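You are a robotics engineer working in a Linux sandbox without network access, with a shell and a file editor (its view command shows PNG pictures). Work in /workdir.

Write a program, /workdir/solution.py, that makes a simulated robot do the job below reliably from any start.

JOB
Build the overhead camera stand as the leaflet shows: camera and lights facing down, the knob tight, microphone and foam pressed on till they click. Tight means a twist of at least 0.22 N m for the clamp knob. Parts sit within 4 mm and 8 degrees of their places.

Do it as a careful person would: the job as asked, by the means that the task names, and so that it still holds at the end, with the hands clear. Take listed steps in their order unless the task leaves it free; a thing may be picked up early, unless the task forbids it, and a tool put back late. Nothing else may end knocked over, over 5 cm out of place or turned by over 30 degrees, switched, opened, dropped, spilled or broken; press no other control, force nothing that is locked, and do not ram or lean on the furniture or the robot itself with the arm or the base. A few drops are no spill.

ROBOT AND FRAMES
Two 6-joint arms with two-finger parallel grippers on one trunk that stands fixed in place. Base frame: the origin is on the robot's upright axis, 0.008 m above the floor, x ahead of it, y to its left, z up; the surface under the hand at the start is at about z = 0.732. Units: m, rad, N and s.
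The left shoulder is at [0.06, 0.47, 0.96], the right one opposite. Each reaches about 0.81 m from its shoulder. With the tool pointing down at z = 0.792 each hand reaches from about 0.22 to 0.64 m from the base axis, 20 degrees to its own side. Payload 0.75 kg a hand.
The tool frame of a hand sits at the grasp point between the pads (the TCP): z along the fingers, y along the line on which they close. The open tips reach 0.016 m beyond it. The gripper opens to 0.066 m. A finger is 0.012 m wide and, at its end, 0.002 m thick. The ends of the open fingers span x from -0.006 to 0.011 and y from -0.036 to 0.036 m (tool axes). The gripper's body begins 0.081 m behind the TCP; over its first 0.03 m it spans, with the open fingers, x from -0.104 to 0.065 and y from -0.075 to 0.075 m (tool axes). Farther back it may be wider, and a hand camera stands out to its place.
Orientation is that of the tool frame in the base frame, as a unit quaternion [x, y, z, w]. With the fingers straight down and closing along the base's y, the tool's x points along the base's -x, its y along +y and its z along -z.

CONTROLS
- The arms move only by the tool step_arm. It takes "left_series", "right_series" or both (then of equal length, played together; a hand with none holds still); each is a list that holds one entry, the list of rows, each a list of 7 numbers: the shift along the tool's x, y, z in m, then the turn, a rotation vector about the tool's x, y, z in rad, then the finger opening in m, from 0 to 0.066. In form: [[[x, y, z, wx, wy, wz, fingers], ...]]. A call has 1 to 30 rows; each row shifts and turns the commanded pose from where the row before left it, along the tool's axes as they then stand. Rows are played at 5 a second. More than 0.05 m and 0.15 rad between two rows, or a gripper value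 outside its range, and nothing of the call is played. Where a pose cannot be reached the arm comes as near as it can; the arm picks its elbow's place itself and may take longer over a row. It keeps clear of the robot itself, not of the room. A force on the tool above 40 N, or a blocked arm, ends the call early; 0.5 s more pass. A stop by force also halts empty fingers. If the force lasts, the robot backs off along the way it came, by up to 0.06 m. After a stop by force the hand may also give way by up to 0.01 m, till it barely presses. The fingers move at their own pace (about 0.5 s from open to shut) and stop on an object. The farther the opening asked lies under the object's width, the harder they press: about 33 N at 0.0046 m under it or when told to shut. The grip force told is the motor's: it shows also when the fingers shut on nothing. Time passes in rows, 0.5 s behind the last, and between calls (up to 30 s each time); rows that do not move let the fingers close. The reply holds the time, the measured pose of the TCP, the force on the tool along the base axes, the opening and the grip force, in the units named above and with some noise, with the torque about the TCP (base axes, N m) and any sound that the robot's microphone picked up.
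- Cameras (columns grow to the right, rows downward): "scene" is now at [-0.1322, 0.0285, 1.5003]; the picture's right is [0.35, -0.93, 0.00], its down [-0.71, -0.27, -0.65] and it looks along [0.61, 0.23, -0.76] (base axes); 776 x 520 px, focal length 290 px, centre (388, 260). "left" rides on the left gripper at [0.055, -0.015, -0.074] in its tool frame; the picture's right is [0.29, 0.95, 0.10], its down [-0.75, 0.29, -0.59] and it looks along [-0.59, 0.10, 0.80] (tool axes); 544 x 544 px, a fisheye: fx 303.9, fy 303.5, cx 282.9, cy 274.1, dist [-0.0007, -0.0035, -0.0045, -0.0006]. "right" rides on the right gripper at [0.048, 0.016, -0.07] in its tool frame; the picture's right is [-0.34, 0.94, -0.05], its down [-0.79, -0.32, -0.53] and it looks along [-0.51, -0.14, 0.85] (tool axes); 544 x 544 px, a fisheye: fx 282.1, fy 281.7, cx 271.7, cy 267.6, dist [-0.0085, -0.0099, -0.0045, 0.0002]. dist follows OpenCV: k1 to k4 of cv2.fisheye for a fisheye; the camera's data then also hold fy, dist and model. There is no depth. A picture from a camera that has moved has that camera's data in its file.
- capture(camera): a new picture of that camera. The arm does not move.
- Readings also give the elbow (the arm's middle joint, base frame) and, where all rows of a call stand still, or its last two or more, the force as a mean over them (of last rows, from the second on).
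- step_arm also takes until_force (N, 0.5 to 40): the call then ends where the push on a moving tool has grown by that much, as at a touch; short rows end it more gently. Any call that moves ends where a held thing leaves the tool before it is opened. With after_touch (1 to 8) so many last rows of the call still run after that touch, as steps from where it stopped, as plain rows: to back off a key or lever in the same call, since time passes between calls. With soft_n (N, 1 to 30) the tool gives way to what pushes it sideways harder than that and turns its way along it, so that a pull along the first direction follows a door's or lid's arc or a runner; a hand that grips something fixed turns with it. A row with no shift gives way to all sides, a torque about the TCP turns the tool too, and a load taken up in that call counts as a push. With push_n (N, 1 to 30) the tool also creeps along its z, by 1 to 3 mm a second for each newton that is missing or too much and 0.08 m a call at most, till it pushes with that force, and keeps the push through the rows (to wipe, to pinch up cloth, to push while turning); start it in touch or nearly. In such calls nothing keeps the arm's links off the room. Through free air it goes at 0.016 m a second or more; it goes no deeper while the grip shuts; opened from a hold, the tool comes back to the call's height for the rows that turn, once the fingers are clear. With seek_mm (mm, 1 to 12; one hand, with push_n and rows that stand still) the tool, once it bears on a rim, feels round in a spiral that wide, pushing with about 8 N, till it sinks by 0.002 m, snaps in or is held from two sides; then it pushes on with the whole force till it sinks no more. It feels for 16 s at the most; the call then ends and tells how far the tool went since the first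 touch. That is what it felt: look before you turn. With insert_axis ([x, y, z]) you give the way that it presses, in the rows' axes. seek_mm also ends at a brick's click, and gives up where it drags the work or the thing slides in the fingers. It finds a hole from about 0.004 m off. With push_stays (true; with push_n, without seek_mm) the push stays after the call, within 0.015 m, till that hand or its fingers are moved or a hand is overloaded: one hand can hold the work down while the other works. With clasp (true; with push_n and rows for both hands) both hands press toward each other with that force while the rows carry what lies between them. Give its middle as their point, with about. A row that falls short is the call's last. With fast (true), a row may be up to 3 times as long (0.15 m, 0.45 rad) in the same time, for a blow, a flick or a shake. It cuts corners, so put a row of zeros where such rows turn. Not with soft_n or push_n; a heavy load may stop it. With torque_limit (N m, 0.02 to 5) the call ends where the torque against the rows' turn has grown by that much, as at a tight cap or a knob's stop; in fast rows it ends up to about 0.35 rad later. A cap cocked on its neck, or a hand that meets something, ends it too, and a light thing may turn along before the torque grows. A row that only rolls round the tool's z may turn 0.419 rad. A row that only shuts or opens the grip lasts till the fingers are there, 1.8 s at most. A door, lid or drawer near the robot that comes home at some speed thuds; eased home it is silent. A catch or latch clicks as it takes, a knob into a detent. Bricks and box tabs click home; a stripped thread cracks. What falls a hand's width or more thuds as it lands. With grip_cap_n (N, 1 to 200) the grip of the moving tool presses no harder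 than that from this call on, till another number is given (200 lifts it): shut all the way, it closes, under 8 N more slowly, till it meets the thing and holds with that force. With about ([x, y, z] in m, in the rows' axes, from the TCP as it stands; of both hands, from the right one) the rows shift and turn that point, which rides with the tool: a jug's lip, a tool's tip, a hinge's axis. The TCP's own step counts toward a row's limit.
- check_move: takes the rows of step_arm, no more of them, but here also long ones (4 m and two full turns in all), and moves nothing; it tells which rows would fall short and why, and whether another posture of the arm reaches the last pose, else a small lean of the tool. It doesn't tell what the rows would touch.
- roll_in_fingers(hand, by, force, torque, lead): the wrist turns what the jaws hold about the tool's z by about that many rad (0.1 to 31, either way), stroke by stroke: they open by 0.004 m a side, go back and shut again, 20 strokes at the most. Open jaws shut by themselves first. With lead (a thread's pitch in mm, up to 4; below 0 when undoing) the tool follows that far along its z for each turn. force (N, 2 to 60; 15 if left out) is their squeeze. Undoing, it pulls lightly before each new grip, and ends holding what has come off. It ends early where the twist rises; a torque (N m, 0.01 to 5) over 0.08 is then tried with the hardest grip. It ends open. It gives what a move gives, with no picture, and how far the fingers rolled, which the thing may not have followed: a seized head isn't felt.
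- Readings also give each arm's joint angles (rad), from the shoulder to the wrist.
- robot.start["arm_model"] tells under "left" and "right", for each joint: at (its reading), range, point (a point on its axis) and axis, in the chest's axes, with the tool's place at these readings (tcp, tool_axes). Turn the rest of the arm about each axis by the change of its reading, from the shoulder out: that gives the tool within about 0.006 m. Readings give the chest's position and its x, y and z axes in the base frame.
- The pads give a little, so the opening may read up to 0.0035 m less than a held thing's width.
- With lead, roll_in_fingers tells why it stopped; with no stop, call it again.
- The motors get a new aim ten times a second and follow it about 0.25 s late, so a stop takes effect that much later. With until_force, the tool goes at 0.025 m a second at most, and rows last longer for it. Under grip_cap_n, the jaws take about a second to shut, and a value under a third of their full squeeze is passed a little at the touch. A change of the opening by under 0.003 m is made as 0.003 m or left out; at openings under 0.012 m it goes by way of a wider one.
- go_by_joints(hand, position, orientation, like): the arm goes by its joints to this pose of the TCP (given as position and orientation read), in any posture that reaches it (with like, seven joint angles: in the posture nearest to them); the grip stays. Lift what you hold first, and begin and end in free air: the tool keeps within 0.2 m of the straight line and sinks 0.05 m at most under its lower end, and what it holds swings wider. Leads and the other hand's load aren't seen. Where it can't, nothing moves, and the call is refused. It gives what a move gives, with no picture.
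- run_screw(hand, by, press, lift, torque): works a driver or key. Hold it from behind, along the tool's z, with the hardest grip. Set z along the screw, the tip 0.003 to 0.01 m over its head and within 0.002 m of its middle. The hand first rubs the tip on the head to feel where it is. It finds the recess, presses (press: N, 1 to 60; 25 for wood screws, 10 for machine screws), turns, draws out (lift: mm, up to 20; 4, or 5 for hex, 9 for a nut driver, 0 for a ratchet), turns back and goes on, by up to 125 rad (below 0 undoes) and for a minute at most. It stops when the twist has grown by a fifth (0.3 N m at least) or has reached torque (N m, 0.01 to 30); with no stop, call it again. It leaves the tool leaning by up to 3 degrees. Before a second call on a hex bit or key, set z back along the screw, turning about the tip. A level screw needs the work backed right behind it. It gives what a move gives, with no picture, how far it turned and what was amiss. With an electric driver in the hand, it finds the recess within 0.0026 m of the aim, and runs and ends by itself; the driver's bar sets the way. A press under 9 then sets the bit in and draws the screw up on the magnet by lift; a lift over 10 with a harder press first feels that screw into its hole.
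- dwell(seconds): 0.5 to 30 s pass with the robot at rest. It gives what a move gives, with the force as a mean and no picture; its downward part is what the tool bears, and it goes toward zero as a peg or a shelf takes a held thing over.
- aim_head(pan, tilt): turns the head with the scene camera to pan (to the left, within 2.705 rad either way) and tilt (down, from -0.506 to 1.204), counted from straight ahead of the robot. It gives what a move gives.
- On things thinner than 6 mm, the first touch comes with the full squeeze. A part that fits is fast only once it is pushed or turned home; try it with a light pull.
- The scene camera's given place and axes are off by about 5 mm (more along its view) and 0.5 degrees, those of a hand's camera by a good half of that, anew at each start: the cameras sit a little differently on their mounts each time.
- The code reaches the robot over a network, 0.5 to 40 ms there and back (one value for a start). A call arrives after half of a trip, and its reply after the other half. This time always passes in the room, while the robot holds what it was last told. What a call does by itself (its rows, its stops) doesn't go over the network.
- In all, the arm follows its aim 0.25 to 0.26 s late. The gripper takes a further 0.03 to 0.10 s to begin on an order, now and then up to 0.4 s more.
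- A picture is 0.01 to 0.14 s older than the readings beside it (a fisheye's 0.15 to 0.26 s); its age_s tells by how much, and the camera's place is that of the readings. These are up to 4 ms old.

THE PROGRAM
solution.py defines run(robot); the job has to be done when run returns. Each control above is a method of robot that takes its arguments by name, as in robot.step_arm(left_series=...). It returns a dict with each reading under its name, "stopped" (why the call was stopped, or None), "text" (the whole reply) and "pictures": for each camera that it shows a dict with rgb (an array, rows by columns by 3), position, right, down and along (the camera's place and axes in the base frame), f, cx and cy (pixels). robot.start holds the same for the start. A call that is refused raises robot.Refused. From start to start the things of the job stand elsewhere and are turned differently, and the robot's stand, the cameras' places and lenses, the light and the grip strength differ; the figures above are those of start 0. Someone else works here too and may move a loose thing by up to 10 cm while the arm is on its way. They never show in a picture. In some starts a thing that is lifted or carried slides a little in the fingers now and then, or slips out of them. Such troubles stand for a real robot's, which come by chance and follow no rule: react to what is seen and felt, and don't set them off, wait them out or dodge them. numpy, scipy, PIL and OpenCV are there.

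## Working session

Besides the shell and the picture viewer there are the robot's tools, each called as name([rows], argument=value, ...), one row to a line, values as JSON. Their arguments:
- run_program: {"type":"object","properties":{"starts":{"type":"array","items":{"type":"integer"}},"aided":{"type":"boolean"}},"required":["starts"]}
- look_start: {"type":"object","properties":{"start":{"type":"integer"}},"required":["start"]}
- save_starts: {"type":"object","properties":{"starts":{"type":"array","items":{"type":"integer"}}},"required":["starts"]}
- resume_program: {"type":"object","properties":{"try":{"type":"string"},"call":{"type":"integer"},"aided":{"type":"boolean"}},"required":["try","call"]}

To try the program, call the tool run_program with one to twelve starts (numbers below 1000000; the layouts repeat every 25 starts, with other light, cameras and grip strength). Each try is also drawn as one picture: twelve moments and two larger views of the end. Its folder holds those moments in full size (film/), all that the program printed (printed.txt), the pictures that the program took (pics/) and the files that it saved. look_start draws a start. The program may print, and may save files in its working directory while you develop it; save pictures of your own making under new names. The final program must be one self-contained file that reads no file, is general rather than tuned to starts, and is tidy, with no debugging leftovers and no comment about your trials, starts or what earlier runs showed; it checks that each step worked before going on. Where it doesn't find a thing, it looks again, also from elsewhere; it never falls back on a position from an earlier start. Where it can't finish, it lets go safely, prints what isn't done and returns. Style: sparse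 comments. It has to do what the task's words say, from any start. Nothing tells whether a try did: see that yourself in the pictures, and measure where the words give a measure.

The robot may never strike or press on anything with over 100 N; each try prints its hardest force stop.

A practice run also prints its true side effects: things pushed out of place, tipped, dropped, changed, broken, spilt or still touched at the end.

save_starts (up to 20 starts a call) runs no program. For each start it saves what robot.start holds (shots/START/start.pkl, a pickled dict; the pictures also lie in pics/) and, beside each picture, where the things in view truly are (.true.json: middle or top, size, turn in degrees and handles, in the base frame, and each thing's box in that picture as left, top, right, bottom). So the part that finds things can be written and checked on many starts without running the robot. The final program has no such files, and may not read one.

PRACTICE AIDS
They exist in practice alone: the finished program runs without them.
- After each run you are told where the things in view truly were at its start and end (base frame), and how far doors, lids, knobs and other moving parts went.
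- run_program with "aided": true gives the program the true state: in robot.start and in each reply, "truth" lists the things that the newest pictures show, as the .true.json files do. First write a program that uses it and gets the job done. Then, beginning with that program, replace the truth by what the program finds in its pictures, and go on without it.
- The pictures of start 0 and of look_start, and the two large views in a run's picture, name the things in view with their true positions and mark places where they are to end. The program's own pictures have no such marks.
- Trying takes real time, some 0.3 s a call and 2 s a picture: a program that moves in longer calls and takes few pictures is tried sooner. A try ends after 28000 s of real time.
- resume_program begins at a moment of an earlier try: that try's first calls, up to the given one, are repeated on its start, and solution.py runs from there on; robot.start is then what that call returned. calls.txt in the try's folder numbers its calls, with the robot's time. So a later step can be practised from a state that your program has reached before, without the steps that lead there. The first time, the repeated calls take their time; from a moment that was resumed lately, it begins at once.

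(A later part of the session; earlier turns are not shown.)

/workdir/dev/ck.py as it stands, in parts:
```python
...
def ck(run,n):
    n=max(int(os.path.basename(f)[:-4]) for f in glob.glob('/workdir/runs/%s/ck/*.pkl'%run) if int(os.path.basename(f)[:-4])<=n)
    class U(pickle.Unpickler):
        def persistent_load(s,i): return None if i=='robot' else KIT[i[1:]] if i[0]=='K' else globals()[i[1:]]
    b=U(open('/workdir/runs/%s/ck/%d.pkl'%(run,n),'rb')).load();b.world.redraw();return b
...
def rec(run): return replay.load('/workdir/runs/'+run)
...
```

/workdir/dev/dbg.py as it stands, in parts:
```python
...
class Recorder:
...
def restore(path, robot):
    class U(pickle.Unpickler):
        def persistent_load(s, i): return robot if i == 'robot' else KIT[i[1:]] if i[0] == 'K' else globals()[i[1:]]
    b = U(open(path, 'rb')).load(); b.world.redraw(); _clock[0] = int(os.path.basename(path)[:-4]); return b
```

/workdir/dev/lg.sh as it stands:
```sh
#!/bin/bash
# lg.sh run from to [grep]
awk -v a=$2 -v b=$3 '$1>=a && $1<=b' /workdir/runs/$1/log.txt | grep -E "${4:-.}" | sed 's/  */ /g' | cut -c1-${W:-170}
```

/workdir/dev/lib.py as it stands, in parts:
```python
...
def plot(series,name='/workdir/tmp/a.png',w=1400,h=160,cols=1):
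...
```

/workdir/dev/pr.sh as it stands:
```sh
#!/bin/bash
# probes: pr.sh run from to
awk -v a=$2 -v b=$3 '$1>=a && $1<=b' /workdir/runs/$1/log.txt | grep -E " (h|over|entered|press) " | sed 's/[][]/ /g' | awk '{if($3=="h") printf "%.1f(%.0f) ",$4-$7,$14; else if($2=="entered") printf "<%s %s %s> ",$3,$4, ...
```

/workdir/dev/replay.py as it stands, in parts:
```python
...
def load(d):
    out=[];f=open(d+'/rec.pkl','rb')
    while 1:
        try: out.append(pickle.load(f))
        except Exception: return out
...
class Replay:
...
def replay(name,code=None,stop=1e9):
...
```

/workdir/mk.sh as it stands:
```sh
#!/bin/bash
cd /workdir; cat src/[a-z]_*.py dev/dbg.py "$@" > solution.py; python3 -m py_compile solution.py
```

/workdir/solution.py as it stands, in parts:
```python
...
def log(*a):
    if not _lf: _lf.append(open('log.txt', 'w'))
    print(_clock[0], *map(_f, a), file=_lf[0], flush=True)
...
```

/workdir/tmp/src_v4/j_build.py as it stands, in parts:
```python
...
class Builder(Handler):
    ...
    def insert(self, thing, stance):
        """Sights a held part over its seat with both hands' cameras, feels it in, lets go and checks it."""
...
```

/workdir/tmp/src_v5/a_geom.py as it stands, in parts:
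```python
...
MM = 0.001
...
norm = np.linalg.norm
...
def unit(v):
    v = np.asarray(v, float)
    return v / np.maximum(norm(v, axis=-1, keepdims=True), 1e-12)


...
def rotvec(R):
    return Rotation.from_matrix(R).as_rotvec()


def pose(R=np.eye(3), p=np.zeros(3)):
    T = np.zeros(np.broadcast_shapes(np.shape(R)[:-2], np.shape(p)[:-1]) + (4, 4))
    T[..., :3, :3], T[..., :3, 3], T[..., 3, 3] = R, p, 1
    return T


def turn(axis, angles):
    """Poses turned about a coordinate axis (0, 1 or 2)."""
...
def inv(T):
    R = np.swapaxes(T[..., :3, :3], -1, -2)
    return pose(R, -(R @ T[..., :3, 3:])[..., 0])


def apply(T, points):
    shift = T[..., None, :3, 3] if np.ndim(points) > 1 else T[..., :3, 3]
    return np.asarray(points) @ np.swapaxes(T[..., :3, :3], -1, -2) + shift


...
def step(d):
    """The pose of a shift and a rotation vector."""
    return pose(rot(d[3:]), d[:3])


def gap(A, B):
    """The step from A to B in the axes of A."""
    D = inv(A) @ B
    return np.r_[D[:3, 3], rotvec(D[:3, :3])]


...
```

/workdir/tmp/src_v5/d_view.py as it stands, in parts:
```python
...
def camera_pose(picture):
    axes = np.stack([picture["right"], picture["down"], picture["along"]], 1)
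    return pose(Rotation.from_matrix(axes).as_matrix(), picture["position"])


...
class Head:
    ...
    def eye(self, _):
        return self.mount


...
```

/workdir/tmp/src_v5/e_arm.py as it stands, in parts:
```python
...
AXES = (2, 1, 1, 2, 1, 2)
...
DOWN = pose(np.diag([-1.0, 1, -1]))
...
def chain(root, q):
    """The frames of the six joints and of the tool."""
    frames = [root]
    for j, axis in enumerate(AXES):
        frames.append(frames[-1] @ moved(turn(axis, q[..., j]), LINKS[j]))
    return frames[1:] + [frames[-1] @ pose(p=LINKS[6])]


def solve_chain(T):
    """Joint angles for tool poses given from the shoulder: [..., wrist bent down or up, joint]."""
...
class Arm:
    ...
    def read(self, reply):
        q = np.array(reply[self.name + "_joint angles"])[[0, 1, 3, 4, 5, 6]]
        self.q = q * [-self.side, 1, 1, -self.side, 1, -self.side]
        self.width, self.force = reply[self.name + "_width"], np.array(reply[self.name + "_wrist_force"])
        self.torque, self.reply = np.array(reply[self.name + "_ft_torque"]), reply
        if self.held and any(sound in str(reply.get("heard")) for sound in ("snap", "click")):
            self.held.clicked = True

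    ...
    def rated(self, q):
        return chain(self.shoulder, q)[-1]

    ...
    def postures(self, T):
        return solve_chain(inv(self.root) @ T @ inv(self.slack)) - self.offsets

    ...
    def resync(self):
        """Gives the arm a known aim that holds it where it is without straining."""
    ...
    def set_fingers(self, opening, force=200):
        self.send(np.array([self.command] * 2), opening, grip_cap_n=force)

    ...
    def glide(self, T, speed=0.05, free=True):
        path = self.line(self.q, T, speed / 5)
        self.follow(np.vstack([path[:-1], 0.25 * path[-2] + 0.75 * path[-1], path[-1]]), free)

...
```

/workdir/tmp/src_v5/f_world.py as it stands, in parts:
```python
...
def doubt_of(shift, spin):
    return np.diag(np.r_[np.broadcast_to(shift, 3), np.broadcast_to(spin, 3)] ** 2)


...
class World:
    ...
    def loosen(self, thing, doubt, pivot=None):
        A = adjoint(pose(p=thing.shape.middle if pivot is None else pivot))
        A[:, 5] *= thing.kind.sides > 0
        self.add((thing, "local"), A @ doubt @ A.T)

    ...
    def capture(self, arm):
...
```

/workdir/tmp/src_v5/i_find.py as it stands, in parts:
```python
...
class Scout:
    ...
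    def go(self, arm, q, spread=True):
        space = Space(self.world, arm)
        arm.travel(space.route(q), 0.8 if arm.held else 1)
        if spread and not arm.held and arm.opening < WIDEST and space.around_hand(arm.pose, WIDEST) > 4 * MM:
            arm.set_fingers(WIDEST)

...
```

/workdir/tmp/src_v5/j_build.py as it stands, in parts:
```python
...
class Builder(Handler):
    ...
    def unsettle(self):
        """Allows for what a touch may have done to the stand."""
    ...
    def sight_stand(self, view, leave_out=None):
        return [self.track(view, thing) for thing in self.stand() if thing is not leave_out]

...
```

resume_program(try="021_start60", call=820)

```text
start 60: the program ran to its end; ended at 1321 s after 52 calls; force stops 0; side effects: stand weight is still touched; picture: runs/028_start60/film.png
truly, at the start (base frame, m): stand base middle [0.432, -0.025, 0.781], turned -175.0 degrees; post middle [0.592, -0.024, 0.759], turned -39.0 degrees; lamp yoke middle [0.658, 0.292, 0.763], turned -178.0 degrees; spacer block middle [0.476, 0.293, 0.756], turned -101.0 degrees; boom middle [0.484, -0.269, 0.768], turned 139.0 degrees; washer middle [0.477, 0.194, 0.757], turned -58.0 degrees; counterweight middle [0.404, 0.281, 0.758], turned 119.0 degrees; camera middle [0.408, -0.39, 0.763], turned 42.0 degrees; puck light middle [0.312, 0.141, 0.755], turned -123.0 degrees; puck light middle [0.331, 0.36, 0.755], turned -3.0 degrees; spare battery middle [0.623, -0.289, 0.758], turned 58.0 degrees; clamp knob middle [0.631, 0.079, 0.759], turned -120.0 degrees; microphone middle [0.401, -0.242, 0.758], turned -174.0 degrees; foam windshield middle [0.63, -0.182, 0.761], turned -73.0 degrees; painting t-shirt middle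 [0.531, -0.776, 0.767], its own corners (two of the hem, then the upper outer ends) [[0.548, -0.785, 0.743], [0.517, -0.725, 0.743], [0.496, -0.688, 0.747], [0.593, -0.852, 0.742]], the middle of its top edge [0.535, -0.661, 0.743], 24% lying open
truly, at the end (base frame, m): stand base middle [0.437, -0.014, 0.781], turned -178.0 degrees; post middle [0.439, -0.072, 0.866], turned -88.0 degrees; lamp yoke middle [0.438, -0.032, 0.913], turned -178.0 degrees; spacer block middle [0.439, -0.072, 0.93], turned -86.0 degrees; boom middle [0.437, -0.046, 0.952], turned -176.0 degrees; washer middle [0.439, -0.072, 0.959], turned -160.0 degrees; counterweight middle [0.406, 0.282, 0.775], turned 115.0 degrees; camera middle [0.408, -0.389, 0.763], turned 42.0 degrees; puck light middle [0.556, -0.048, 0.762], turned -73.0 degrees; puck light middle [0.612, 0.043, 0.762], turned -147.0 degrees; spare battery middle [0.381, -0.075, 0.772], turned -178.0 degrees; clamp knob middle [0.439, -0.071, 0.97], turned 178.0 degrees; microphone middle [0.402, -0.24, 0.758], turned -178.0 degrees; camera stand board middle [0.506, -0.028, 0.75], turned -92.0 degrees; camera stand leaflet middle [0.804, -0.055, 0.87], turned -102.0 degrees
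0.0301
0.05 [ 0.27  0.03 -0.47] [-6.9 -8.   0.1] None
0.1 [-0.18  0.15 -0.47] [-0.2 -1.5  2.5] None
0.15 [ 0.18  0.02 -0.35] [ 0.6 -1.5  4. ] None
0.2 [ 0.22  0.04 -0.4 ] [-5.9 -6.3 -0.1] None
0.25 [ 0.2   0.01 -0.38] [-6.7 -7.5 -0.8] None
turned 0.20272488464025384 1.3666666666666667
72 [ 0.5 -0.5  1.2] None 2
63 [-5.6 -4.7 -0.6] None 2
61 [ 1.6  1.5 -1.4] None 2
59 [-2.7 -5.7  1.8] None 6
57 [5.3 2.9 0.7] None 10
55 [-4.9 -4.5 -2.3] thud 31
53 [-5.2 -4.2 -2. ] thud, thud, thud, thud 32
58 [5.4 4.7 1.2] None 32
63 [5.  4.8 1.5] None 32
57 [-4.4 -4.4 -1.9] None 32
54 [-4.1 -4.1 -1.7] None 32
51 [-5.  -5.2 -0.7] None 32
56 [4.8 3.6 1.7] None 32
66 [5.  4.1 1.1] None 32
```

```bash
cd /workdir && cat > dev/x1.py <<'E'
def run(robot):
    sys.path.insert(0,'/workdir/dev');import replay
    R=replay.load('/workdir/runs/021_start60')
    r=Recorder(robot);b=restore('/workdir/runs/021_start60/ck/800.pkl',r);left,arm=b.arms
    for a in b.arms: a.read(R[819][2])
    left.opening=0;arm.resync();left.resync()
    def shot(): return robot.capture(camera='scene')['pictures']['scene']['rgb'].astype(float)
    def there(): return abs(shot()-ref)[240:260,390:410].mean()
    base=b.base
    arm.set_fingers(0.0)
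    def aim(y,z): return pose(p=apply(base.pose,np.array([0,y,z])*MM*b.world.scale))@turn(2,1.2)@turn(1,-1.1)@DOWN@pose(p=-np.array([3.5,0,16])*MM)
    for z,y0,ds in ((55,19,(8,2,0,-2,-4,-6,-8,-3,4,12)),(135,10,(8,2,0,-2,-4,-6,-8,-10,-5,0,-6,-12,-6,12))):
        b.go(arm,arm.postures(aim(y0+20,z))[0],spread=False)
        for _ in range(2): b.unsettle();b.world.loosen(base,doubt_of([.004,.004,0],[0,0,.03]));b.sight_stand(b.world.capture(arm))
        ref=shot()
        for d in ds:
            arm.glide(aim(y0+d,z),free=False);print(z,d,arm.force,arm.reply.get('heard'),'%.0f'%there())
E
./mk.sh dev/x1.py
```

```text
(no output)
```

resume_program(try="021_start60", call=820)

```text
start 60: the program crashed; ended at 1313 s after 41 calls; force stops 0; side effects: stand lamp1 on the floor; stand weight is still touched; picture: runs/029_start60/film.png
truly, at the start (base frame, m): stand base middle [0.432, -0.025, 0.781], turned -175.0 degrees; post middle [0.592, -0.024, 0.759], turned -39.0 degrees; lamp yoke middle [0.658, 0.292, 0.763], turned -178.0 degrees; spacer block middle [0.476, 0.293, 0.756], turned -101.0 degrees; boom middle [0.484, -0.269, 0.768], turned 139.0 degrees; washer middle [0.477, 0.194, 0.757], turned -58.0 degrees; counterweight middle [0.404, 0.281, 0.758], turned 119.0 degrees; camera middle [0.408, -0.39, 0.763], turned 42.0 degrees; puck light middle [0.312, 0.141, 0.755], turned -123.0 degrees; puck light middle [0.331, 0.36, 0.755], turned -3.0 degrees; spare battery middle [0.623, -0.289, 0.758], turned 58.0 degrees; clamp knob middle [0.631, 0.079, 0.759], turned -120.0 degrees; microphone middle [0.401, -0.242, 0.758], turned -174.0 degrees; foam windshield middle [0.63, -0.182, 0.761], turned -73.0 degrees; painting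 t-shirt middle [0.531, -0.776, 0.767], its own corners (two of the hem, then the upper outer ends) [[0.548, -0.785, 0.743], [0.517, -0.725, 0.743], [0.496, -0.688, 0.747], [0.593, -0.852, 0.742]], the middle of its top edge [0.535, -0.661, 0.743], 24% lying open
truly, at the end (base frame, m): stand base middle [0.433, -0.023, 0.781], turned -175.0 degrees; post middle [0.438, -0.08, 0.866], turned -85.0 degrees; lamp yoke middle [0.438, -0.041, 0.913], turned 180.0 degrees; spacer block middle [0.438, -0.08, 0.93], turned -86.0 degrees; boom middle [0.436, -0.054, 0.952], turned -175.0 degrees; counterweight middle [0.405, 0.283, 0.775], turned 115.0 degrees; camera middle [0.408, -0.39, 0.763], turned 42.0 degrees; puck light middle [0.664, -0.22, 0.76], turned 16.0 degrees; puck light middle [0.214, 0.53, 0.023], turned 85.0 degrees; spare battery middle [0.38, -0.086, 0.772], turned -175.0 degrees; clamp knob middle [0.438, -0.08, 0.97], turned 158.0 degrees; microphone middle [0.401, -0.242, 0.758], turned -178.0 degrees; camera stand board middle [0.504, -0.029, 0.75], turned -92.0 degrees; camera stand leaflet middle [0.806, -0.055, 0.87], turned -101.0 degrees
55 8 [-2.4 -1.4  1.6] None 1
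55 2 [-2.5 -3.6  1. ] None 2
55 0 [-1.2 -2.2  0.9] None 2
55 -2 [-2.4 -4.4  0.5] None 2
55 -4 [-3.1 -6.8  1.2] None 3
55 -6 [ 0.2 -4.7 -1.4] None 3
55 -8 [ 0.1 -6.2 -2.1] None 3
55 -3 [ 3.3 -2.  -3. ] None 3
55 4 [ 2.8  2.2 -3.1] None 3
55 12 [ 2.5  1.3 -3. ] None 3
135 8 [-2.9 -1.5  2.2] None 1
135 2 [-3.2 -2.5  1.4] None 1
135 0 [-4.  -4.6  1.1] None 4
Traceback (most recent call last):
  File "solution.py", line 2316, in run
    arm.glide(aim(y0+d,z),free=False);print(z,d,arm.force,arm.reply.get('heard'),'%.0f'%there())
    ~~~~~~~~~^^^^^^^^^^^^^^^^^^^^^^^^
  File "solution.py", line 862, in glide
    self.follow(np.vstack([path[:-1], 0.25 * path[-2] + 0.75 * path[-1], path[-1]]), free)
    ~~~~~~~~~~~^^^^^^^^^^^^^^^^^^^^^^^^^^^^^^^^^^^^^^^^^^^^^^^^^^^^^^^^^^^^^^^^^^^^^^^^^^^
  File "solution.py", line 851, in follow
    self.send(path - sag + ways * band, **options)
    ~~~~~~~~~^^^^^^^^^^^^^^^^^^^^^^^^^^^^^^^^^^^^^
  File "solution.py", line 804, in send
    raise Trouble(f"the {self.name} arm stopped: {reason}")
<run_path>.Trouble: the right arm stopped: stopped in row 2 (left hand): the arm was blocked; the commanded pose is now the measured one
```

```bash
cd /workdir && cat > dev/dump.py <<'E'
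import sys,pickle,os
sys.path.insert(0,'/workdir/dev');import replay,glob,numpy as np
for run,stop in [a.split(':') for a in sys.argv[1:]]:
    d='/workdir/runs/'+run;os.chdir('/workdir/runs/replay')
    f=d+'/solution.py';G={};exec(compile(open(f).read(),f,'exec'),G)
    rp=replay.Replay(d,int(stop));out=[];files={c:list(v) for c,v in rp.pics.items()}
    V0=G['View'].__init__
    def init(s,picture,camera):
        V0(s,picture,camera);c=camera.name;s.meta=dict({k:v for k,v in picture.items() if k!='rgb'},file=files[c][len(files[c])-len(rp.pics[c])-1],cam=c,call=rp.i-1)
    G['View'].__init__=init
    def lm(w,v,th,m,tag,good):
        if m.count>=6 and tag=='track' and v.q is not None:
            seat=G['inv'](v.pose)@[t for t in w.things if t.name==th.kind.seat[0]][0].pose if th.kind.seat and [t for t in w.things if t.name==th.kind.seat[0]][0].known else None
            out.append(dict(meta=v.meta,name=th.name,M=m.M.copy(),score=m.score,count=m.count,scale=w.drawn_scale,white=v.camera.white,blockers=[b.astype('f4') for b in v.blockers],parent=getattr(th.parent,'name',None),eye=v.pose,carrier=seat))
    G['log_match']=lm;G['log_checkpoint']=G['log_view']=G['log']=G['log_arm']=lambda *a:None
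    try: G['_run'](rp)
    except replay.End as e: print(run,e)
    for o in out:
        o['sizes']=[len(b) for b in o['blockers']];o['blockers']=np.vstack(o['blockers'])
    pickle.dump(out,open('/workdir/tmp/m_%s.pkl'%run,'wb'));print(run,len(out))
E
(python3 dev/dump.py 021_start63:1400 021_start51:1530 021_start53:1720 > tmp/d1.txt 2>&1 &) ; (python3 dev/dump.py 021_start72:900 021_start59:1400 021_start69:1200 021_start56:1570  021_start55:1400 > tmp/d2.txt 2>&1 &)
cat > tmp/t1.py <<'E'
exec(open('/workdir/dev/ck.py').read())
import collections
F=collections.defaultdict(list)
for s in (51,59,60,63,70,72,58):
    run='021_start%d'%s;L=open('/workdir/runs/%s/log.txt'%run).read().split('\n');R=rec(run)
    marks=[(int(l.split()[0]),l.split()[2]) for l in L if '=====' in l]
    for (a,nm),(e,_) in zip(marks,marks[1:]):
        for n in range(a,min(e,len(R))):
            name,k,r=R[n]
            if name=='go_by_joints' and isinstance(r,dict):
                h=k['hand'];F[nm if r[h+'_grip_force']>5 else 'none'].append(r[h+'_wrist_force'][2])
for k,v in F.items(): print(k,len(v),'%.1f'%np.median(v),end='; ')
E
python3 tmp/t1.py
```

```text
none 1358 -0.4; post 11 -1.5; yoke 10 -1.1; spacer 8 0.1; boom 13 -0.7; washer 7 0.5; knob 7 0.3; battery 24 -0.5; first 10 -0.6; second 17 -0.7; weight 9 -1.2; camera 8 -0.2; microphone 7 -0.5; foam 5 0.0; 
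```

```bash
cd /workdir && for a in "021_start51 800 1165" "021_start63 785 925" "021_start72 650 760"; do echo "== $a"; dev/pr.sh $a | tr '\n' '|' | cut -c1-1500; echo; dev/lg.sh $a ' plan ' | tail -2; done
```

```text
== 021_start51 800 1165
|851 4.2: 4.7(2) 1.4(2) <0.9 2.9 0.6> |861 4.2: 4.8(2) 2.4(4) 1.2(8) <1.1 2.3 1.1> 1.8(-3) 1.9(3) 1.4(12) <1.0 2.1 0.6> |883 4.2: 5.1(2) 3.5(2) 2.0(4) 1.8(8) <0.1 2.4 0.6> 1.9(7) 2.2(6) <0.5 2.5 0.4> |897 4.2: 4.5(1) 1.6(2) 2.0(4) 2.3(10) <0.0 2.4 0.5> 2.3(8) 2.1(9) <0.7 2.4 0.2> |918 4.2: 4.4(3) 5.7(3) 5.7(4) |930 5.7: 7.0(1) 5.6(3) 4.5(3) 4.6(4) 4.3(6) |942 5.7: 3.7(1) 4.0(2) 4.6(8) |958 5.7: 5.4(3) 2.6(2) <1.0 4.0 0.5> 2.1(4) 1.3(6) 1.7(6) <0.9 2.4 0.4> |980 5.7: 5.0(1) 3.4(6) <0.8 4.3 0.3> |996 5.7: 5.5(2) 4.7(3) 1.9(4) <0.9 2.3 0.5> 1.4(7) 1.2(6) <0.7 2.1 0.5> |1015 5.7: 6.1(3) 5.2(2) 3.7(2) 2.8(9) <0.4 2.4 0.9> 1.8(-1) 2.2(4) <0.6 2.5 0.7> |1033 5.7: 6.2(2) 3.3(2) 1.8(4) <0.9 2.4 0.4> 2.2(6) 1.5(7) 0.7(6) <1.0 2.3 0.3> |1054 5.7: 5.8(3) 6.5(6) |1062 5.7: 5.8(2) 5.2(5) 5.0(6) |1076 5.7: 3.9(2) 3.9(6) 14.8(1) 5.5(2) 0.6(4) |1136 4.2: 2.4(2) 1.8(4) 1.3(4) <0.2 2.0 0.7> 2.1(6) <0.1 2.1 1.2> |1152 4.2: 1.8(3) 1.7(4) 1.4(6) <0.6 2.1 0.6> 1.6(1) 1.6(3) 0.6(7) <0.8 1.1 0.9> |

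1117 in hand vs plan [-0.6 -2.0 -0.3 -0.8 -2.0 -2.4]
1117 plan battery ((right [0.374 0.014 0.767] lean 53 w 47 11.2))
== 021_start63 785 925
|822 4.5: 5.3(1) 4.7(2) 3.7(5) |830 4.5: 4.4(1) 3.7(4) 4.4(5) |845 4.5: 4.1(3) 3.7(6) |851 4.5: 4.1(1) 3.3(3) 3.3(8) |866 4.5: 4.2(2) 4.6(4) 3.6(9) |884 4.5: 4.4(2) 4.8(6) |892 4.8: 4.5(2) 4.8(4) 5.1(9) |904 5.1: 4.6(5) 4.7(6) |913 5.1: 6.6(0) 3.1(1) 0.8(1) <1.0 1.6 0.4> -0.1(2) -0.1(5) <0.9 -0.2 0.2> |

807 in hand vs plan [-1.4 0.6 -1.3 -4.3 -11.8 2.3]
807 plan battery ((right [0.428 -0.087 0.751] lean 29 w 32 7.4))
== 021_start72 650 760
|687 4.3: 3.4(4) 3.9(6) |696 4.3: 5.5(2) 5.7(4) 5.1(7) |706 5.1: 7.0(2) 4.6(3) 4.8(6) |717 5.1: 5.4(4) 4.6(6) |728 5.1: 4.3(2) 3.8(3) 4.0(6) |741 5.1: 5.0(3) 5.4(7) |748 5.4: 5.9(5) 5.6(6) |759 5.6: 5.6(2) |

674 in hand vs plan [-0.1 1.8 3.3 18.7 -18.3 6.6]
674 plan battery ((left [0.516 0.159 0.769] lean 39 w 48 5.5))
```

```bash
cd /workdir && sleep 560; cat tmp/d1.txt tmp/d2.txt; cat dev/lib.py
```

```text
import os
os.environ['OPENBLAS_NUM_THREADS']='1'
import glob,pickle,sys,json,time
exec(compile(''.join(open(f).read() for f in sorted(glob.glob('/workdir/src/[a-z]_*.py'))),'src','exec'))
np.set_printoptions(suppress=True,linewidth=200,precision=2);cv2.setNumThreads(1)
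def log(*a): pass
def log_match(*a): pass
def log_view(*a): pass
def plot(series,name='/workdir/tmp/a.png',w=1400,h=160,cols=1):
    ims=[]
    for tag,x,*ys in series:
        im=np.full((h,w//cols,3),255,'u1');x=np.asarray(x,float);al=np.concatenate(ys);lo,hi=np.nanpercentile(al,[0.3,99.7]);hi+=1e-9
        f=lambda y:h-6-(np.asarray(y)-lo)/(hi-lo)*(h-22)
        if lo<0<hi: cv2.line(im,(0,int(f(0))),(w,int(f(0))),(200,200,200))
        for y,c in zip(ys,((200,0,0),(0,0,220),(0,150,0),(0,150,200))):
            for u,v in zip((x-x.min())/np.ptp(x)*(w//cols-8)+4,f(y)):
                if np.isfinite(v): cv2.circle(im,(int(u),int(v)),1,c,-1)
        cv2.putText(im,'%s y %.3g..%.3g x %.4g..%.4g'%(tag,lo,hi,x.min(),x.max()),(4,12),0,.4,(0,0,0));im[-1]=0;im[:,-1]=0;ims.append(im)
    while len(ims)%cols: ims.append(ims[0]*0)
    cv2.imwrite(name,np.vstack([np.hstack(ims[i:i+cols]) for i in range(0,len(ims),cols)]))
```

```bash
cd /workdir && cat > tmp/t1.py <<'E'
exec(open('/workdir/dev/ck.py').read())
np.set_printoptions(precision=3)
run='021_start72';R=rec(run);b=ck(run,700);a=b.arms[1]
for n in list(range(678,684))+list(range(692,696))+list(range(700,716)):
    name,k,r=R[n]
    if name=='capture':
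        if k['camera']=='right':
            f=solve_chain(inv(a.shoulder)@camera_pose(r['pictures']['right'])@inv(a.rated_mount));print(n,'cap',f[abs(f-a.q).max(1).argmin()])
    else: a.read(r);print(n,name,[x for x in k if 'series' in x] or k.get('hand'),a.q,a.force)
E
python3 tmp/t1.py; dev/lg.sh 021_start72 680 725 ' r .*track' | cut -c1-110; cat tmp/d?.txt
```

```text
678 go_by_joints left [ 0.096 -0.452  1.847  0.005  1.506 -0.003] [-0.2 -1.1 -1.3]
680 step_arm ['left_series'] [ 0.096 -0.452  1.847  0.005  1.506 -0.003] [-0.3 -1.2 -0.9]
681 step_arm ['right_series'] [ 0.714  0.927  1.326 -1.213 -0.592  0.913] [-3.4 -4.   2.3]
682 go_by_joints right [ 0.714  0.927  1.325 -1.218 -0.59   0.915] [ 0.1  0.6 -0.8]
683 step_arm ['left_series'] [ 0.714  0.927  1.325 -1.218 -0.59   0.915] [ 0.  -0.7 -0.2]
693 cap [ 0.713  0.929  1.323 -1.227 -0.591  0.922]
694 step_arm ['left_series'] [ 0.714  0.927  1.325 -1.218 -0.59   0.915] [-0.2  0.1 -0.9]
695 step_arm ['left_series'] [ 0.714  0.927  1.325 -1.218 -0.59   0.915] [0.9 0.  0.9]
700 step_arm ['left_series'] [ 0.714  0.927  1.325 -1.218 -0.59   0.915] [ 0.3 -0.3  0.3]
701 step_arm ['left_series'] [ 0.714  0.927  1.325 -1.218 -0.59   0.915] [ 0.3 -0.4 -0.5]
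702 step_arm ['right_series'] [ 0.714  0.927  1.325 -1.211 -0.599  0.906] [ 1.1  0.5 -0.2]
703 go_by_joints right [ 0.714  0.927  1.325 -1.204 -0.597  0.902] [ 0.   0.3 -0.9]
705 cap [ 0.713  0.928  1.322 -1.232 -0.598  0.916]
706 step_arm ['left_series'] [ 0.714  0.927  1.325 -1.222 -0.597  0.906] [-1.6 -1.3 -0.5]
707 step_arm ['left_series'] [ 0.714  0.927  1.325 -1.222 -0.597  0.906] [ 0.1 -0.7  0. ]
708 step_arm ['left_series'] [ 0.714  0.927  1.325 -1.222 -0.597  0.906] [-1.6 -1.7  0.7]
709 step_arm ['left_series'] [ 0.714  0.927  1.325 -1.222 -0.597  0.906] [-0.9 -1.7 -0.1]
710 step_arm ['left_series'] [ 0.714  0.927  1.325 -1.222 -0.597  0.906] [-1.3 -0.4  0.5]
711 step_arm ['left_series'] [ 0.714  0.927  1.325 -1.222 -0.597  0.906] [-0.9 -0.3 -0.2]
713 cap [ 0.713  0.928  1.322 -1.232 -0.598  0.916]
714 step_arm ['left_series'] [ 0.714  0.927  1.325 -1.222 -0.597  0.906] [-0.6 -1.   0.8]
715 step_arm ['left_series'] [ 0.714  0.927  1.325 -1.222 -0.597  0.906] [-1.3 -0.7  0.7]
685 see 471 r base track ok 0.64 n620 s5 [2.1 -0.5 -0.5 -1.1 -1.3 1.7]
685 see 472 r post track ok 0.86 n11 s0 [-0.1 -0.1 0.0 0.1 -0.7 -0.3]
685 see 473 r yoke track ok 0.81 n207 s1 [0.4 -0.2 -0.1 -1.9 -3.1 8.3]
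685 see 474 r spacer track ok 0.63 n24 s1 [-0.3 -0.2 -0.1 0.5 -3.3 -16.5]
685 see 475 r boom track ok 0.78 n125 s1 [0.3 -0.1 0.1 -2.5 0.0 3.7]
685 see 476 r knob track ok 0.90 n13 s0 [-0.1 0.2 -0.1 -0.9 0.4 -2.8]
685 see 477 r battery track ok 0.45 n101 s1 [-0.1 -0.3 -0.1 -18.6 -2.5 1.2]
693 see 482 r base track ok 0.67 n574 s31 [-1.3 0.1 0.0 -0.5 0.7 -2.4]
693 see 483 r post track ok 0.86 n11 s0 [-0.2 -0.2 0.0 0.3 -1.4 -1.1]
693 see 484 r yoke track ok 0.82 n207 s0 [-0.1 0.1 -0.1 -0.0 -0.6 -0.4]
693 see 485 r spacer track ok 0.73 n25 s0 [-0.1 -0.1 -0.1 0.2 -1.6 -5.6]
693 see 486 r boom track ok 0.79 n125 s0 [0.1 -0.1 -0.1 0.3 0.4 0.4]
693 see 487 r knob track ok 0.92 n13 s0 [-0.1 0.1 -0.1 -0.7 0.3 -2.3]
693 see 488 r battery track ok 0.60 n100 s11 [-0.3 0.1 0.7 -22.7 6.7 0.4]
705 see 493 r base track BAD 0.09 n597 s1 [-0.0 -0.0 0.1 0.5 0.6 2.9]
705 see 494 r post track BAD 0.05 n10 s0 [-0.0 -0.1 0.0 0.0 -0.2 -0.1]
705 see 495 r yoke track ok 0.50 n218 s59 [1.6 -1.2 1.0 -4.6 -7.4 -6.6]
705 see 496 r spacer track BAD 0.30 n26 s3 [0.6 0.2 -0.1 -1.0 3.1 15.1]
705 see 497 r boom track ok 0.67 n136 s17 [0.7 -0.3 0.7 -7.5 2.5 -9.0]
705 see 498 r knob track ok 0.74 n13 s0 [-0.1 -0.2 -0.0 1.7 -0.4 1.9]
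705 see 499 r battery track BAD 0.37 n101 s5 [0.3 -0.4 -0.4 -9.2 -12.7 2.7]
713 see 504 r base track BAD 0.12 n598 s14 [1.0 0.4 0.2 0.1 0.2 -5.5]
713 see 505 r post track ok 0.83 n12 s3 [0.7 0.0 0.0 -0.6 3.0 2.4]
713 see 506 r yoke track ok 0.73 n209 s16 [-0.5 -0.3 0.7 12.8 -2.1 -6.1]
713 see 507 r spacer track ok 0.45 n29 s0 [0.0 -0.1 0.0 -0.3 -0.1 2.0]
713 see 508 r boom track ok 0.73 n132 s1 [-0.1 0.2 0.2 -1.1 -1.3 -8.4]
713 see 509 r knob track ok 0.75 n13 s0 [-0.1 0.2 -0.0 -1.3 -0.2 -5.8]
713 see 510 r battery track BAD 0.26 n100 s5 [0.6 -0.1 0.1 16.2 -7.9 1.7]
723 see 514 r base track BAD 0.12 n583 s16 [0.9 -0.1 0.3 -1.5 -0.9 -3.1]
723 see 515 r post track ok 0.55 n18 s3 [0.7 0.1 0.0 -0.7 3.5 2.8]
723 see 516 r yoke track ok 0.80 n208 s4 [-0.1 -0.1 0.5 4.3 1.5 -3.2]
723 see 517 r spacer track ok 0.56 n30 s1 [-0.1 -0.3 0.3 -0.5 -0.3 -0.9]
723 see 518 r boom track ok 0.76 n131 s1 [-0.0 0.2 0.2 0.3 -1.4 -3.7]
723 see 519 r knob track ok 0.81 n13 s0 [-0.1 0.2 0.1 -1.4 -0.5 -8.1]
723 see 520 r battery track BAD 0.42 n100 s4 [0.5 -0.2 -0.2 -2.9 2.3 1.6]
```

```bash
cd /workdir && cat > tmp/t1.py <<'E'
exec(open('/workdir/dev/ck.py').read())
np.set_printoptions(precision=2)
for s in (72,63,53,59,58):
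    run='021_start%d'%s;R=rec(run);b=ck(run,700)
    for a in b.arms:
        D=[];E=[];C=[];last=None
        for n in range(1,1300):
            name,k,r=R[n]
            if not isinstance(r,dict): continue
            if name=='capture':
                if k['camera']==a.name:
                    T=camera_pose(r['pictures'][a.name])@inv(a.rated_mount);D.append(gap(a.rated(a.q),T))
                    Tr=pose(Rotation.from_quat(last[a.name+'_orientation']).as_matrix(),last[a.name+'_position']);E.append(gap(Tr,T));C.append(np.r_[last['chest position'],np.array(last['chest axes']).ravel()[[1,2,5]]])
            else: a.read(r);last=r
        D=np.array(D)*1e3;E=np.array(E)*1e3
        print(s,a.name[0],'cam-joints',np.median(D,0),D.std(0),'| cam-tcp',np.median(E,0),E.std(0))
    print('chest',np.std(C,0)*1e3)
print(R[705][2] if R[705][0]=='capture' else next(r for n,_,r in R if n=='capture'))
print(last)
E
python3 tmp/t1.py; cat tmp/d?.txt
```

```text
72 l cam-joints [ 0.28 -0.29  0.63 -0.35  2.44  0.78] [0.37 0.3  0.3  1.08 0.85 0.92] | cam-tcp [ 0.41 -0.26  0.7  -0.2   3.24  1.71] [0.16 0.16 0.16 1.13 0.95 0.83]
72 r cam-joints [ 0.34  0.01  0.15 -3.14  1.59  0.3 ] [0.37 0.35 0.21 1.71 1.29 1.44] | cam-tcp [ 0.48 -0.    0.17 -2.82  2.75 -0.55] [0.23 0.23 0.15 1.69 1.31 1.39]
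chest [0.   0.   0.   0.   0.01 0.  ]
63 l cam-joints [ 0.23  0.33  0.09 -1.01  1.36 -0.36] [0.36 0.32 0.3  1.17 1.14 0.99] | cam-tcp [ 0.27  0.41  0.16 -1.09  2.12  0.51] [0.17 0.17 0.17 1.09 1.14 0.86]
63 r cam-joints [ 0.54  0.91 -0.37 -2.77  0.23 -1.62] [0.42 0.31 0.29 1.11 1.84 0.89] | cam-tcp [ 0.61  0.92 -0.36 -2.75  1.05 -2.28] [0.33 0.19 0.15 1.28 1.85 0.96]
chest [0.05 0.09 0.04 0.   0.03 0.01]
53 l cam-joints [ 0.34 -0.47  0.4   1.    0.49  0.74] [0.42 0.42 0.35 1.3  1.61 1.17] | cam-tcp [ 0.44 -0.42  0.6   0.53  1.5   1.28] [0.18 0.18 0.16 1.44 1.4  0.97]
53 r cam-joints [ 0.04 -0.38  0.18  0.61 -1.03  0.59] [0.37 0.3  0.31 1.06 1.08 0.96] | cam-tcp [ 0.13 -0.38  0.26  0.73 -0.07 -0.24] [0.18 0.14 0.16 1.15 1.07 0.94]
chest [0.05 0.01 0.   0.   0.06 0.02]
59 l cam-joints [ 0.08 -0.26 -0.11  1.94  0.02  0.79] [0.33 0.34 0.32 1.25 1.33 0.91] | cam-tcp [ 0.18 -0.3   0.01  2.44  0.8   1.66] [0.15 0.18 0.16 1.28 1.53 0.86]
59 r cam-joints [-0.39  0.15  0.32  0.96 -0.74 -0.04] [0.34 0.34 0.35 1.2  1.6  0.94] | cam-tcp [-0.33  0.24  0.35  0.92  0.32 -1.  ] [0.16 0.16 0.2  1.24 1.52 0.89]
chest [0.02 0.01 0.   0.   0.03 0.01]
58 l cam-joints [-0.24 -0.2  -0.05  0.06 -0.51  1.56] [0.29 0.29 0.34 1.1  0.9  1.03] | cam-tcp [-0.19 -0.22  0.01  0.03  0.11  2.28] [0.16 0.17 0.15 1.07 1.04 0.89]
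58 r cam-joints [ 0.29  0.18  0.19 -0.23  0.67  0.34] [0.38 0.38 0.25 1.14 1.15 1.03] | cam-tcp [ 0.37  0.06  0.22 -0.15  1.33 -0.72] [0.14 0.15 0.16 1.16 1.19 0.81]
chest [0.02 0.02 0.   0.   0.02 0.03]
{'stopped': None, 'text': 'taken', 'taken': '', 'pictures': {'scene': {'position': array([-0.13,  0.  ,  1.5 ]), 'right': array([ 0., -1.,  0.]), 'down': array([-0.78, -0.  , -0.62]), 'along': array([ 0.62,  0.  , -0.78]), 'f': 327.1, 'cx': 388.0, 'cy': 260.0, 'age_s': 0.036}}}
{'stopped': None, 'text': "time_s: 1939.2\nleft_position: [0.4108, 0.2261, 0.9201]\nleft_orientation: [0.493, -0.495, 0.522, 0.49]\nleft_wrist_force: [-4.4, 3.8, 7.1]\nleft_ft_torque: [-0.21, -0.01, -0.05]\nleft_width: 0.0371\nleft_grip_force: 28.3\nleft_joint angles: [0.127, 0.564, 0.0, 2.103, -1.421, -1.522, -2.705]\nleft_elbow: [0.269, 0.443, 1.1822]\nright_position: [0.4616, 0.0411, 0.979]\nright_orientation: [0.636, -0.526, -0.452, -0.338]\nright_wrist_force: [3.8, 2.5, -0.1]\nright_ft_torque: [0.02, 0.04, 0.02]\nright_width: 0.0658\nright_grip_force: 0.0\nright_joint angles: [0.637, 0.833, 0.0, 0.962, -1.88, -1.121, 1.543]\nright_elbow: [0.2701, -0.314, 1.1179]\nleft joints allow a turn about the tool's z of: [0.349, -5.76]\nchest position: [-0.0002, 0.0002, 0.96]\nchest axes: [[1.0, 0.0, 0.0002], [0.0, 1.0, -0.0001], [-0.0002, 0.0001, 1.0]]\nhead pan, tilt: [0.0, 0.901]", 'time_s': 1939.2, 'left_position': [0.4108, 0.2261, 0.9201], 'left_orientation': [0.493, -0.495, 0.522, 0.49], 'left_wrist_force': [-4.4, 3.8, 7.1], 'left_ft_torque': [-0.21, -0.01, -0.05], 'left_width': 0.0371, 'left_grip_force': 28.3, 'left_joint angles': [0.127, 0.564, 0.0, 2.103, -1.421, -1.522, -2.705], 'left_elbow': [0.269, 0.443, 1.1822], 'right_position': [0.4616, 0.0411, 0.979], 'right_orientation': [0.636, -0.526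, -0.452, -0.338], 'right_wrist_force': [3.8, 2.5, -0.1], 'right_ft_torque': [0.02, 0.04, 0.02], 'right_width': 0.0658, 'right_grip_force': 0.0, 'right_joint angles': [0.637, 0.833, 0.0, 0.962, -1.88, -1.121, 1.543], 'right_elbow': [0.2701, -0.314, 1.1179], "left joints allow a turn about the tool's z of": [0.349, -5.76], 'chest position': [-0.0002, 0.0002, 0.96], 'chest axes': [[1.0, 0.0, 0.0002], [0.0, 1.0, -0.0001], [-0.0002, 0.0001, 1.0]], 'head pan, tilt': [0.0, 0.901], 'pictures': {}}
```

```bash
cd /workdir && cat > tmp/t1.py <<'E'
exec(open('/workdir/dev/ck.py').read())
np.set_printoptions(precision=2)
ser=[]
for s,i in ((72,1),(63,1),(53,0)):
    run='021_start%d'%s;R=rec(run);b=ck(run,700);a=b.arms[i]
    D=[];E=[];Q=[];last=None;J=[];N=[]
    for n in range(0,1300):
        name,k,r=R[n]
        if not isinstance(r,dict): continue
        if name!='capture':
            a.read(r);last=r;Tr=pose(Rotation.from_quat(last[a.name+'_orientation']).as_matrix(),last[a.name+'_position']);J.append(np.r_[Tr[:3,3]-a.rated(a.q)[:3,3],gap(a.rated(a.q),Tr)[3:]])
        if a.name in r['pictures']:
            T=camera_pose(r['pictures'][a.name])@inv(a.rated_mount);D.append(gap(a.rated(a.q),T));E.append(gap(Tr@a.rated_mount,T@a.rated_mount));Q.append(np.r_[a.q,T[2,:3],a.width]);N.append(n);p=r['pictures'][a.name]
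    D=np.array(D)*1e3;E=np.array(E)*1e3;J=np.array(J)*1e3;Q=np.array(Q)
    print('tcp-joints',J.mean(0),J.std(0));print('cam-tcp at cam',E.mean(0),E.std(0));print([p[x].tolist() for x in('position','right','along')])
    A=np.c_[np.sin(Q[:,:6]),np.cos(Q[:,:6]),Q[:,6:],np.ones(len(Q))];c=np.linalg.lstsq(A,D[:,3:],rcond=None)[0];print(c.T,(D[:,3:]-A@c).std(0))
    ser+=[('%d rot'%s,N,*D[:,3:].T),('%d pos'%s,N,*E[:,:3].T)]
plot(ser)
E
python3 tmp/t1.py; cat tmp/d?.txt
```

```text
tcp-joints [-0.13  0.12  0.06 -0.19 -0.82  0.43] [0.26 0.24 0.27 1.02 0.94 1.16]
cam-tcp at cam [-0.3  -0.2  -0.14  3.13  2.2   0.39] [0.2  0.17 0.18 1.46 1.63 1.32]
[[0.4539, -0.0375, 0.8119], [-0.9139, 0.3529, 0.2004], [0.3875, 0.9056, 0.1724]]
[[ -1.89  -0.51   0.72   0.99  -0.11   0.08  -8.33  -3.9   -3.33  -1.42  -1.79  -0.22   0.94   0.02  -2.63  27.41   7.45]
 [  1.31  -0.57  -6.16   0.7   -1.55  -0.41  -0.53  -2.66  -1.43   0.76   0.86   0.29   0.33   1.37   0.23  30.07   7.23]
 [ -2.36   2.94 -11.93   0.35   0.11   0.07  -0.67   5.65  -0.95  -1.33   0.68   0.13  -0.35  -0.32   1.22  21.49   7.16]] [0.9  1.16 1.32]
tcp-joints [ 0.02  0.01  0.04 -0.14 -0.72  0.85] [0.27 0.25 0.34 1.07 1.07 1.01]
cam-tcp at cam [ 0.42 -0.27 -0.74  1.69  3.46 -0.55] [0.19 0.18 0.21 1.71 1.34 1.12]
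[[0.3081, -0.3707, 0.8681], [-0.8871, 0.4468, -0.1162], [0.2436, 0.2392, -0.9399]]
[[ -2.27   2.7   -0.25  -0.25  -0.75   0.07  -2.54   3.19  -1.41  -1.05  -2.45   0.56  -1.7    0.78  -2.03 -18.46  -1.37]
 [  1.66   4.54   0.64  -2.96  -1.94  -0.66   6.82   1.28  -1.89 -11.94  -4.25  -1.01  -1.57  -1.27 -10.78 -10.49  -3.31]
 [ -0.2   -1.55  -0.29   0.68  -0.63   0.04  -0.79  -2.01   0.05   0.71  -0.98   0.39   0.52  -1.31  -0.84   1.67   1.16]] [0.74 1.12 0.71]
tcp-joints [ 0.02 -0.02  0.08 -0.3  -0.96 -0.66] [0.28 0.23 0.4  1.03 1.28 0.88]
cam-tcp at cam [-0.22 -0.65  0.16  1.29 -1.09  0.85] [0.19 0.16 0.14 1.47 1.23 1.12]
[[0.3448, 0.087, 0.8099], [0.7807, 0.5934, -0.1962], [0.6248, -0.7347, 0.2643]]
[[ 7.01  0.82  3.24 -0.48 -1.89 -0.76 -5.31  1.29  4.26  0.68 -1.55 -0.05 -2.06  2.27  1.62 15.29  4.28]
 [-2.19  0.78 -1.54  1.4  -1.49  0.8   2.15 -0.72 -0.3  -1.84 -0.72  1.23 -0.67 -1.69 -4.39  5.86 -2.22]
 [-2.44 -2.62  1.01  1.44  1.23  0.91  1.67 -5.87 -1.81 -0.71  3.27 -0.08  0.65  0.99 -2.66 15.23 -0.56]] [0.61 0.8  0.65]
```

View /workdir/tmp/a.png

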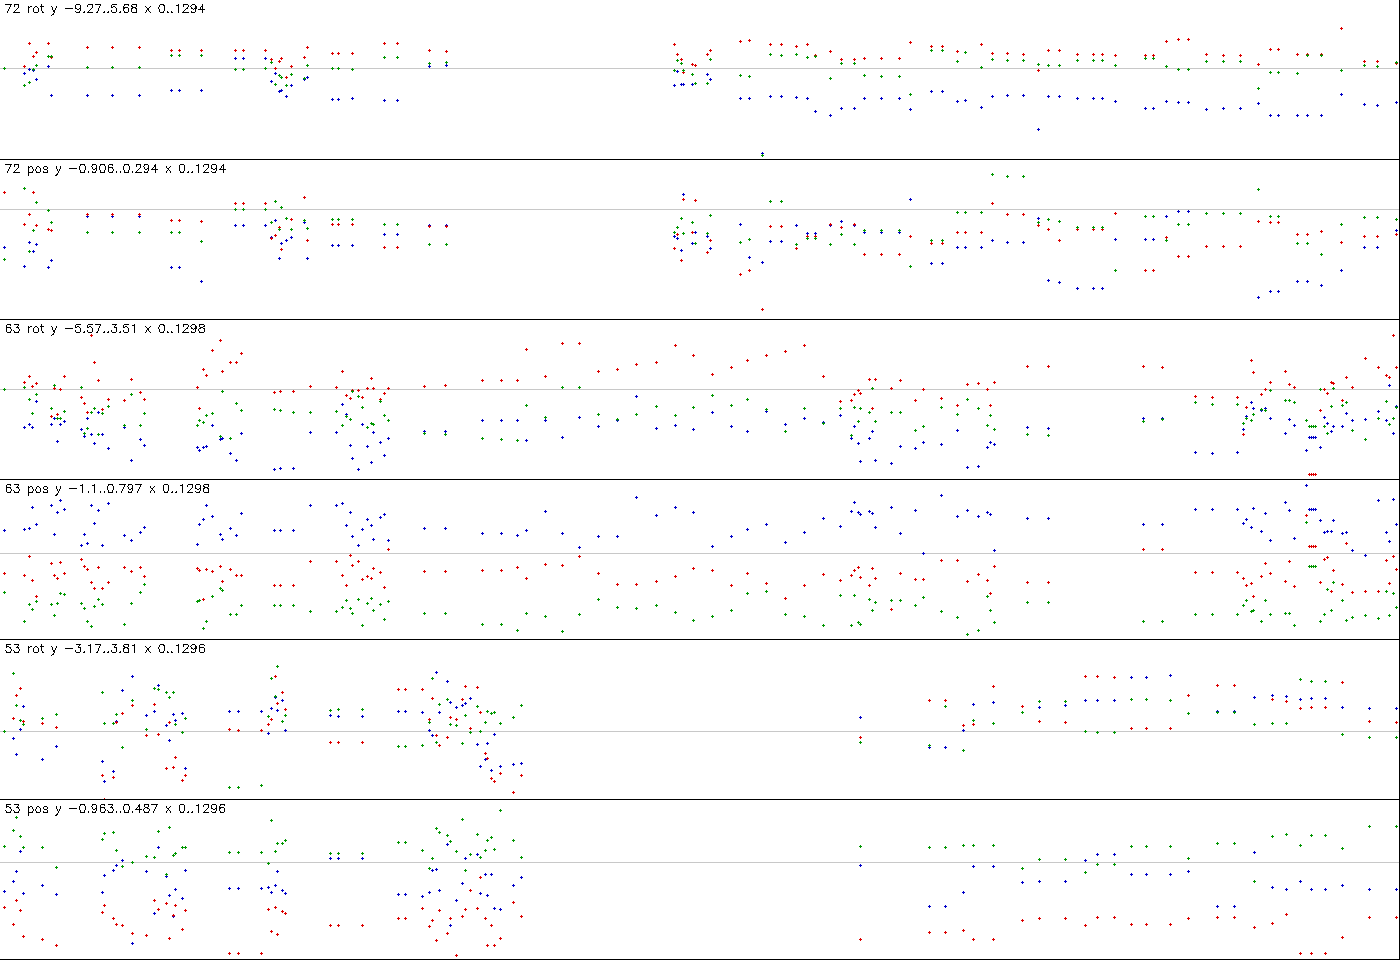

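```bash
cd /workdir && ps aux | grep dump | head -3 | cut -c1-150; ls -la tmp/m_*; free -m | head -2
```

```text
agent    14703  0.0  0.0   4320  2608 ?        S    18:10   0:00 grep dump
-rw-r--r-- 1 agent agent 11897637 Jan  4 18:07 tmp/m_021_start51.pkl
-rw-r--r-- 1 agent agent 12115619 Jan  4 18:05 tmp/m_021_start59.pkl
-rw-r--r-- 1 agent agent 11729421 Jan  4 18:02 tmp/m_021_start63.pkl
-rw-r--r-- 1 agent agent  7964514 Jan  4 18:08 tmp/m_021_start69.pkl
-rw-r--r-- 1 agent agent  5145534 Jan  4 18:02 tmp/m_021_start72.pkl
               total        used        free      shared  buff/cache   available
Mem:            3984         829        2467          13         980        3155
```

```bash
cd /workdir && cat > tmp/t1.py <<'E'
exec(open('/workdir/dev/ck.py').read())
import collections
res=collections.defaultdict(list)
def fuse(a,q,obs):
    F=chain(a.shoulder,q);T=F[-1];A=[np.eye(6)/3e-4];y=[np.zeros(6)]
    for Tm,loc,sp,sr in obs:
        p=(T@loc)[:3,3];J=np.array([np.r_[np.cross(f[:3,x],p-f[:3,3]),f[:3,x]] for f,x in zip(F,AXES)]).T
        w=1/np.repeat([sp,sr],3);A.append(J*w[:,None]);y.append(w*np.r_[Tm[:3,3]-p,rotvec(Tm[:3,:3]@(T@loc)[:3,:3].T)])
    return q+np.linalg.lstsq(np.vstack(A),np.concatenate(y),rcond=None)[0]
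for s in (51,59,63,69,72):
    run='021_start%d'%s;R=rec(run);b=ck(run,800);D=pickle.load(open('/workdir/tmp/m_%s.pkl'%run,'rb'))
    for a in b.arms:
        raw={}
        for n,(name,k,r) in enumerate(R[:1600]):
            if not isinstance(r,dict): continue
            if name!='capture': a.read(r);last=r
            elif k['camera']==a.name: raw[n]=(a.q,pose(Rotation.from_quat(last[a.name+'_orientation']).as_matrix(),last[a.name+'_position']),camera_pose(r['pictures'][a.name]))
        mount=a.rated_mount@step(np.mean([gap(a.rated(q)@a.rated_mount,C) for q,T,C in raw.values()],0))
        Q={}
        for n,(q,T,C) in raw.items():
            f=solve_chain(inv(a.shoulder)@C@inv(mount));f=f[abs(f-q).max(1).argmin()];I=np.eye(4)
            Q[n]=dict(cam=f,joints=q,tcp=fuse(a,q,[(T,I,7e-5,1e-3)]),tcp2=fuse(a,q,[(T,I,1.5e-4,1)]),all=fuse(a,q,[(T,I,1e-4,1e-3),(C,mount,1e-4,1e-3)]))
        prev={}
        for o in D:
            if o['meta']['cam']!=a.name or o['parent'] is not None or o['score']<0.7 or o['count']<30 or o['name']=='base': continue
            n=o['meta']['call'];p=prev.get(o['name']);prev[o['name']]=o
            if not p or n-p['meta']['call']>3 or n==p['meta']['call'] or abs(Q[n]['joints']-Q[p['meta']['call']]['joints']).max()>0.25: continue
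            mid=b.things[o['name']].shape.middle
            for k in Q[n]:
                P=apply(inv(a.eye(Q[n][k]))@a.eye(Q[p['meta']['call']][k])@p['M'],mid);P2=apply(o['M'],mid)
                res[k].append((unit(P)-unit(P2))[:2]*norm(P2)*1e3)
for k,v in res.items(): v=np.array(v);print(k,len(v),np.median(v,0),1.48*np.median(abs(v-np.median(v,0)),0),v.std(0))
E
python3 tmp/t1.py
```

```text
cam 43 [-0.04  0.22] [0.5  0.44] [0.6  0.56]
joints 43 [0.15 0.26] [0.7  0.82] [0.67 0.77]
tcp 43 [-0.05  0.29] [0.42 0.61] [0.54 0.59]
tcp2 43 [-0.03  0.22] [0.41 0.72] [0.56 0.63]
all 43 [0.01 0.26] [0.48 0.57] [0.55 0.57]
```

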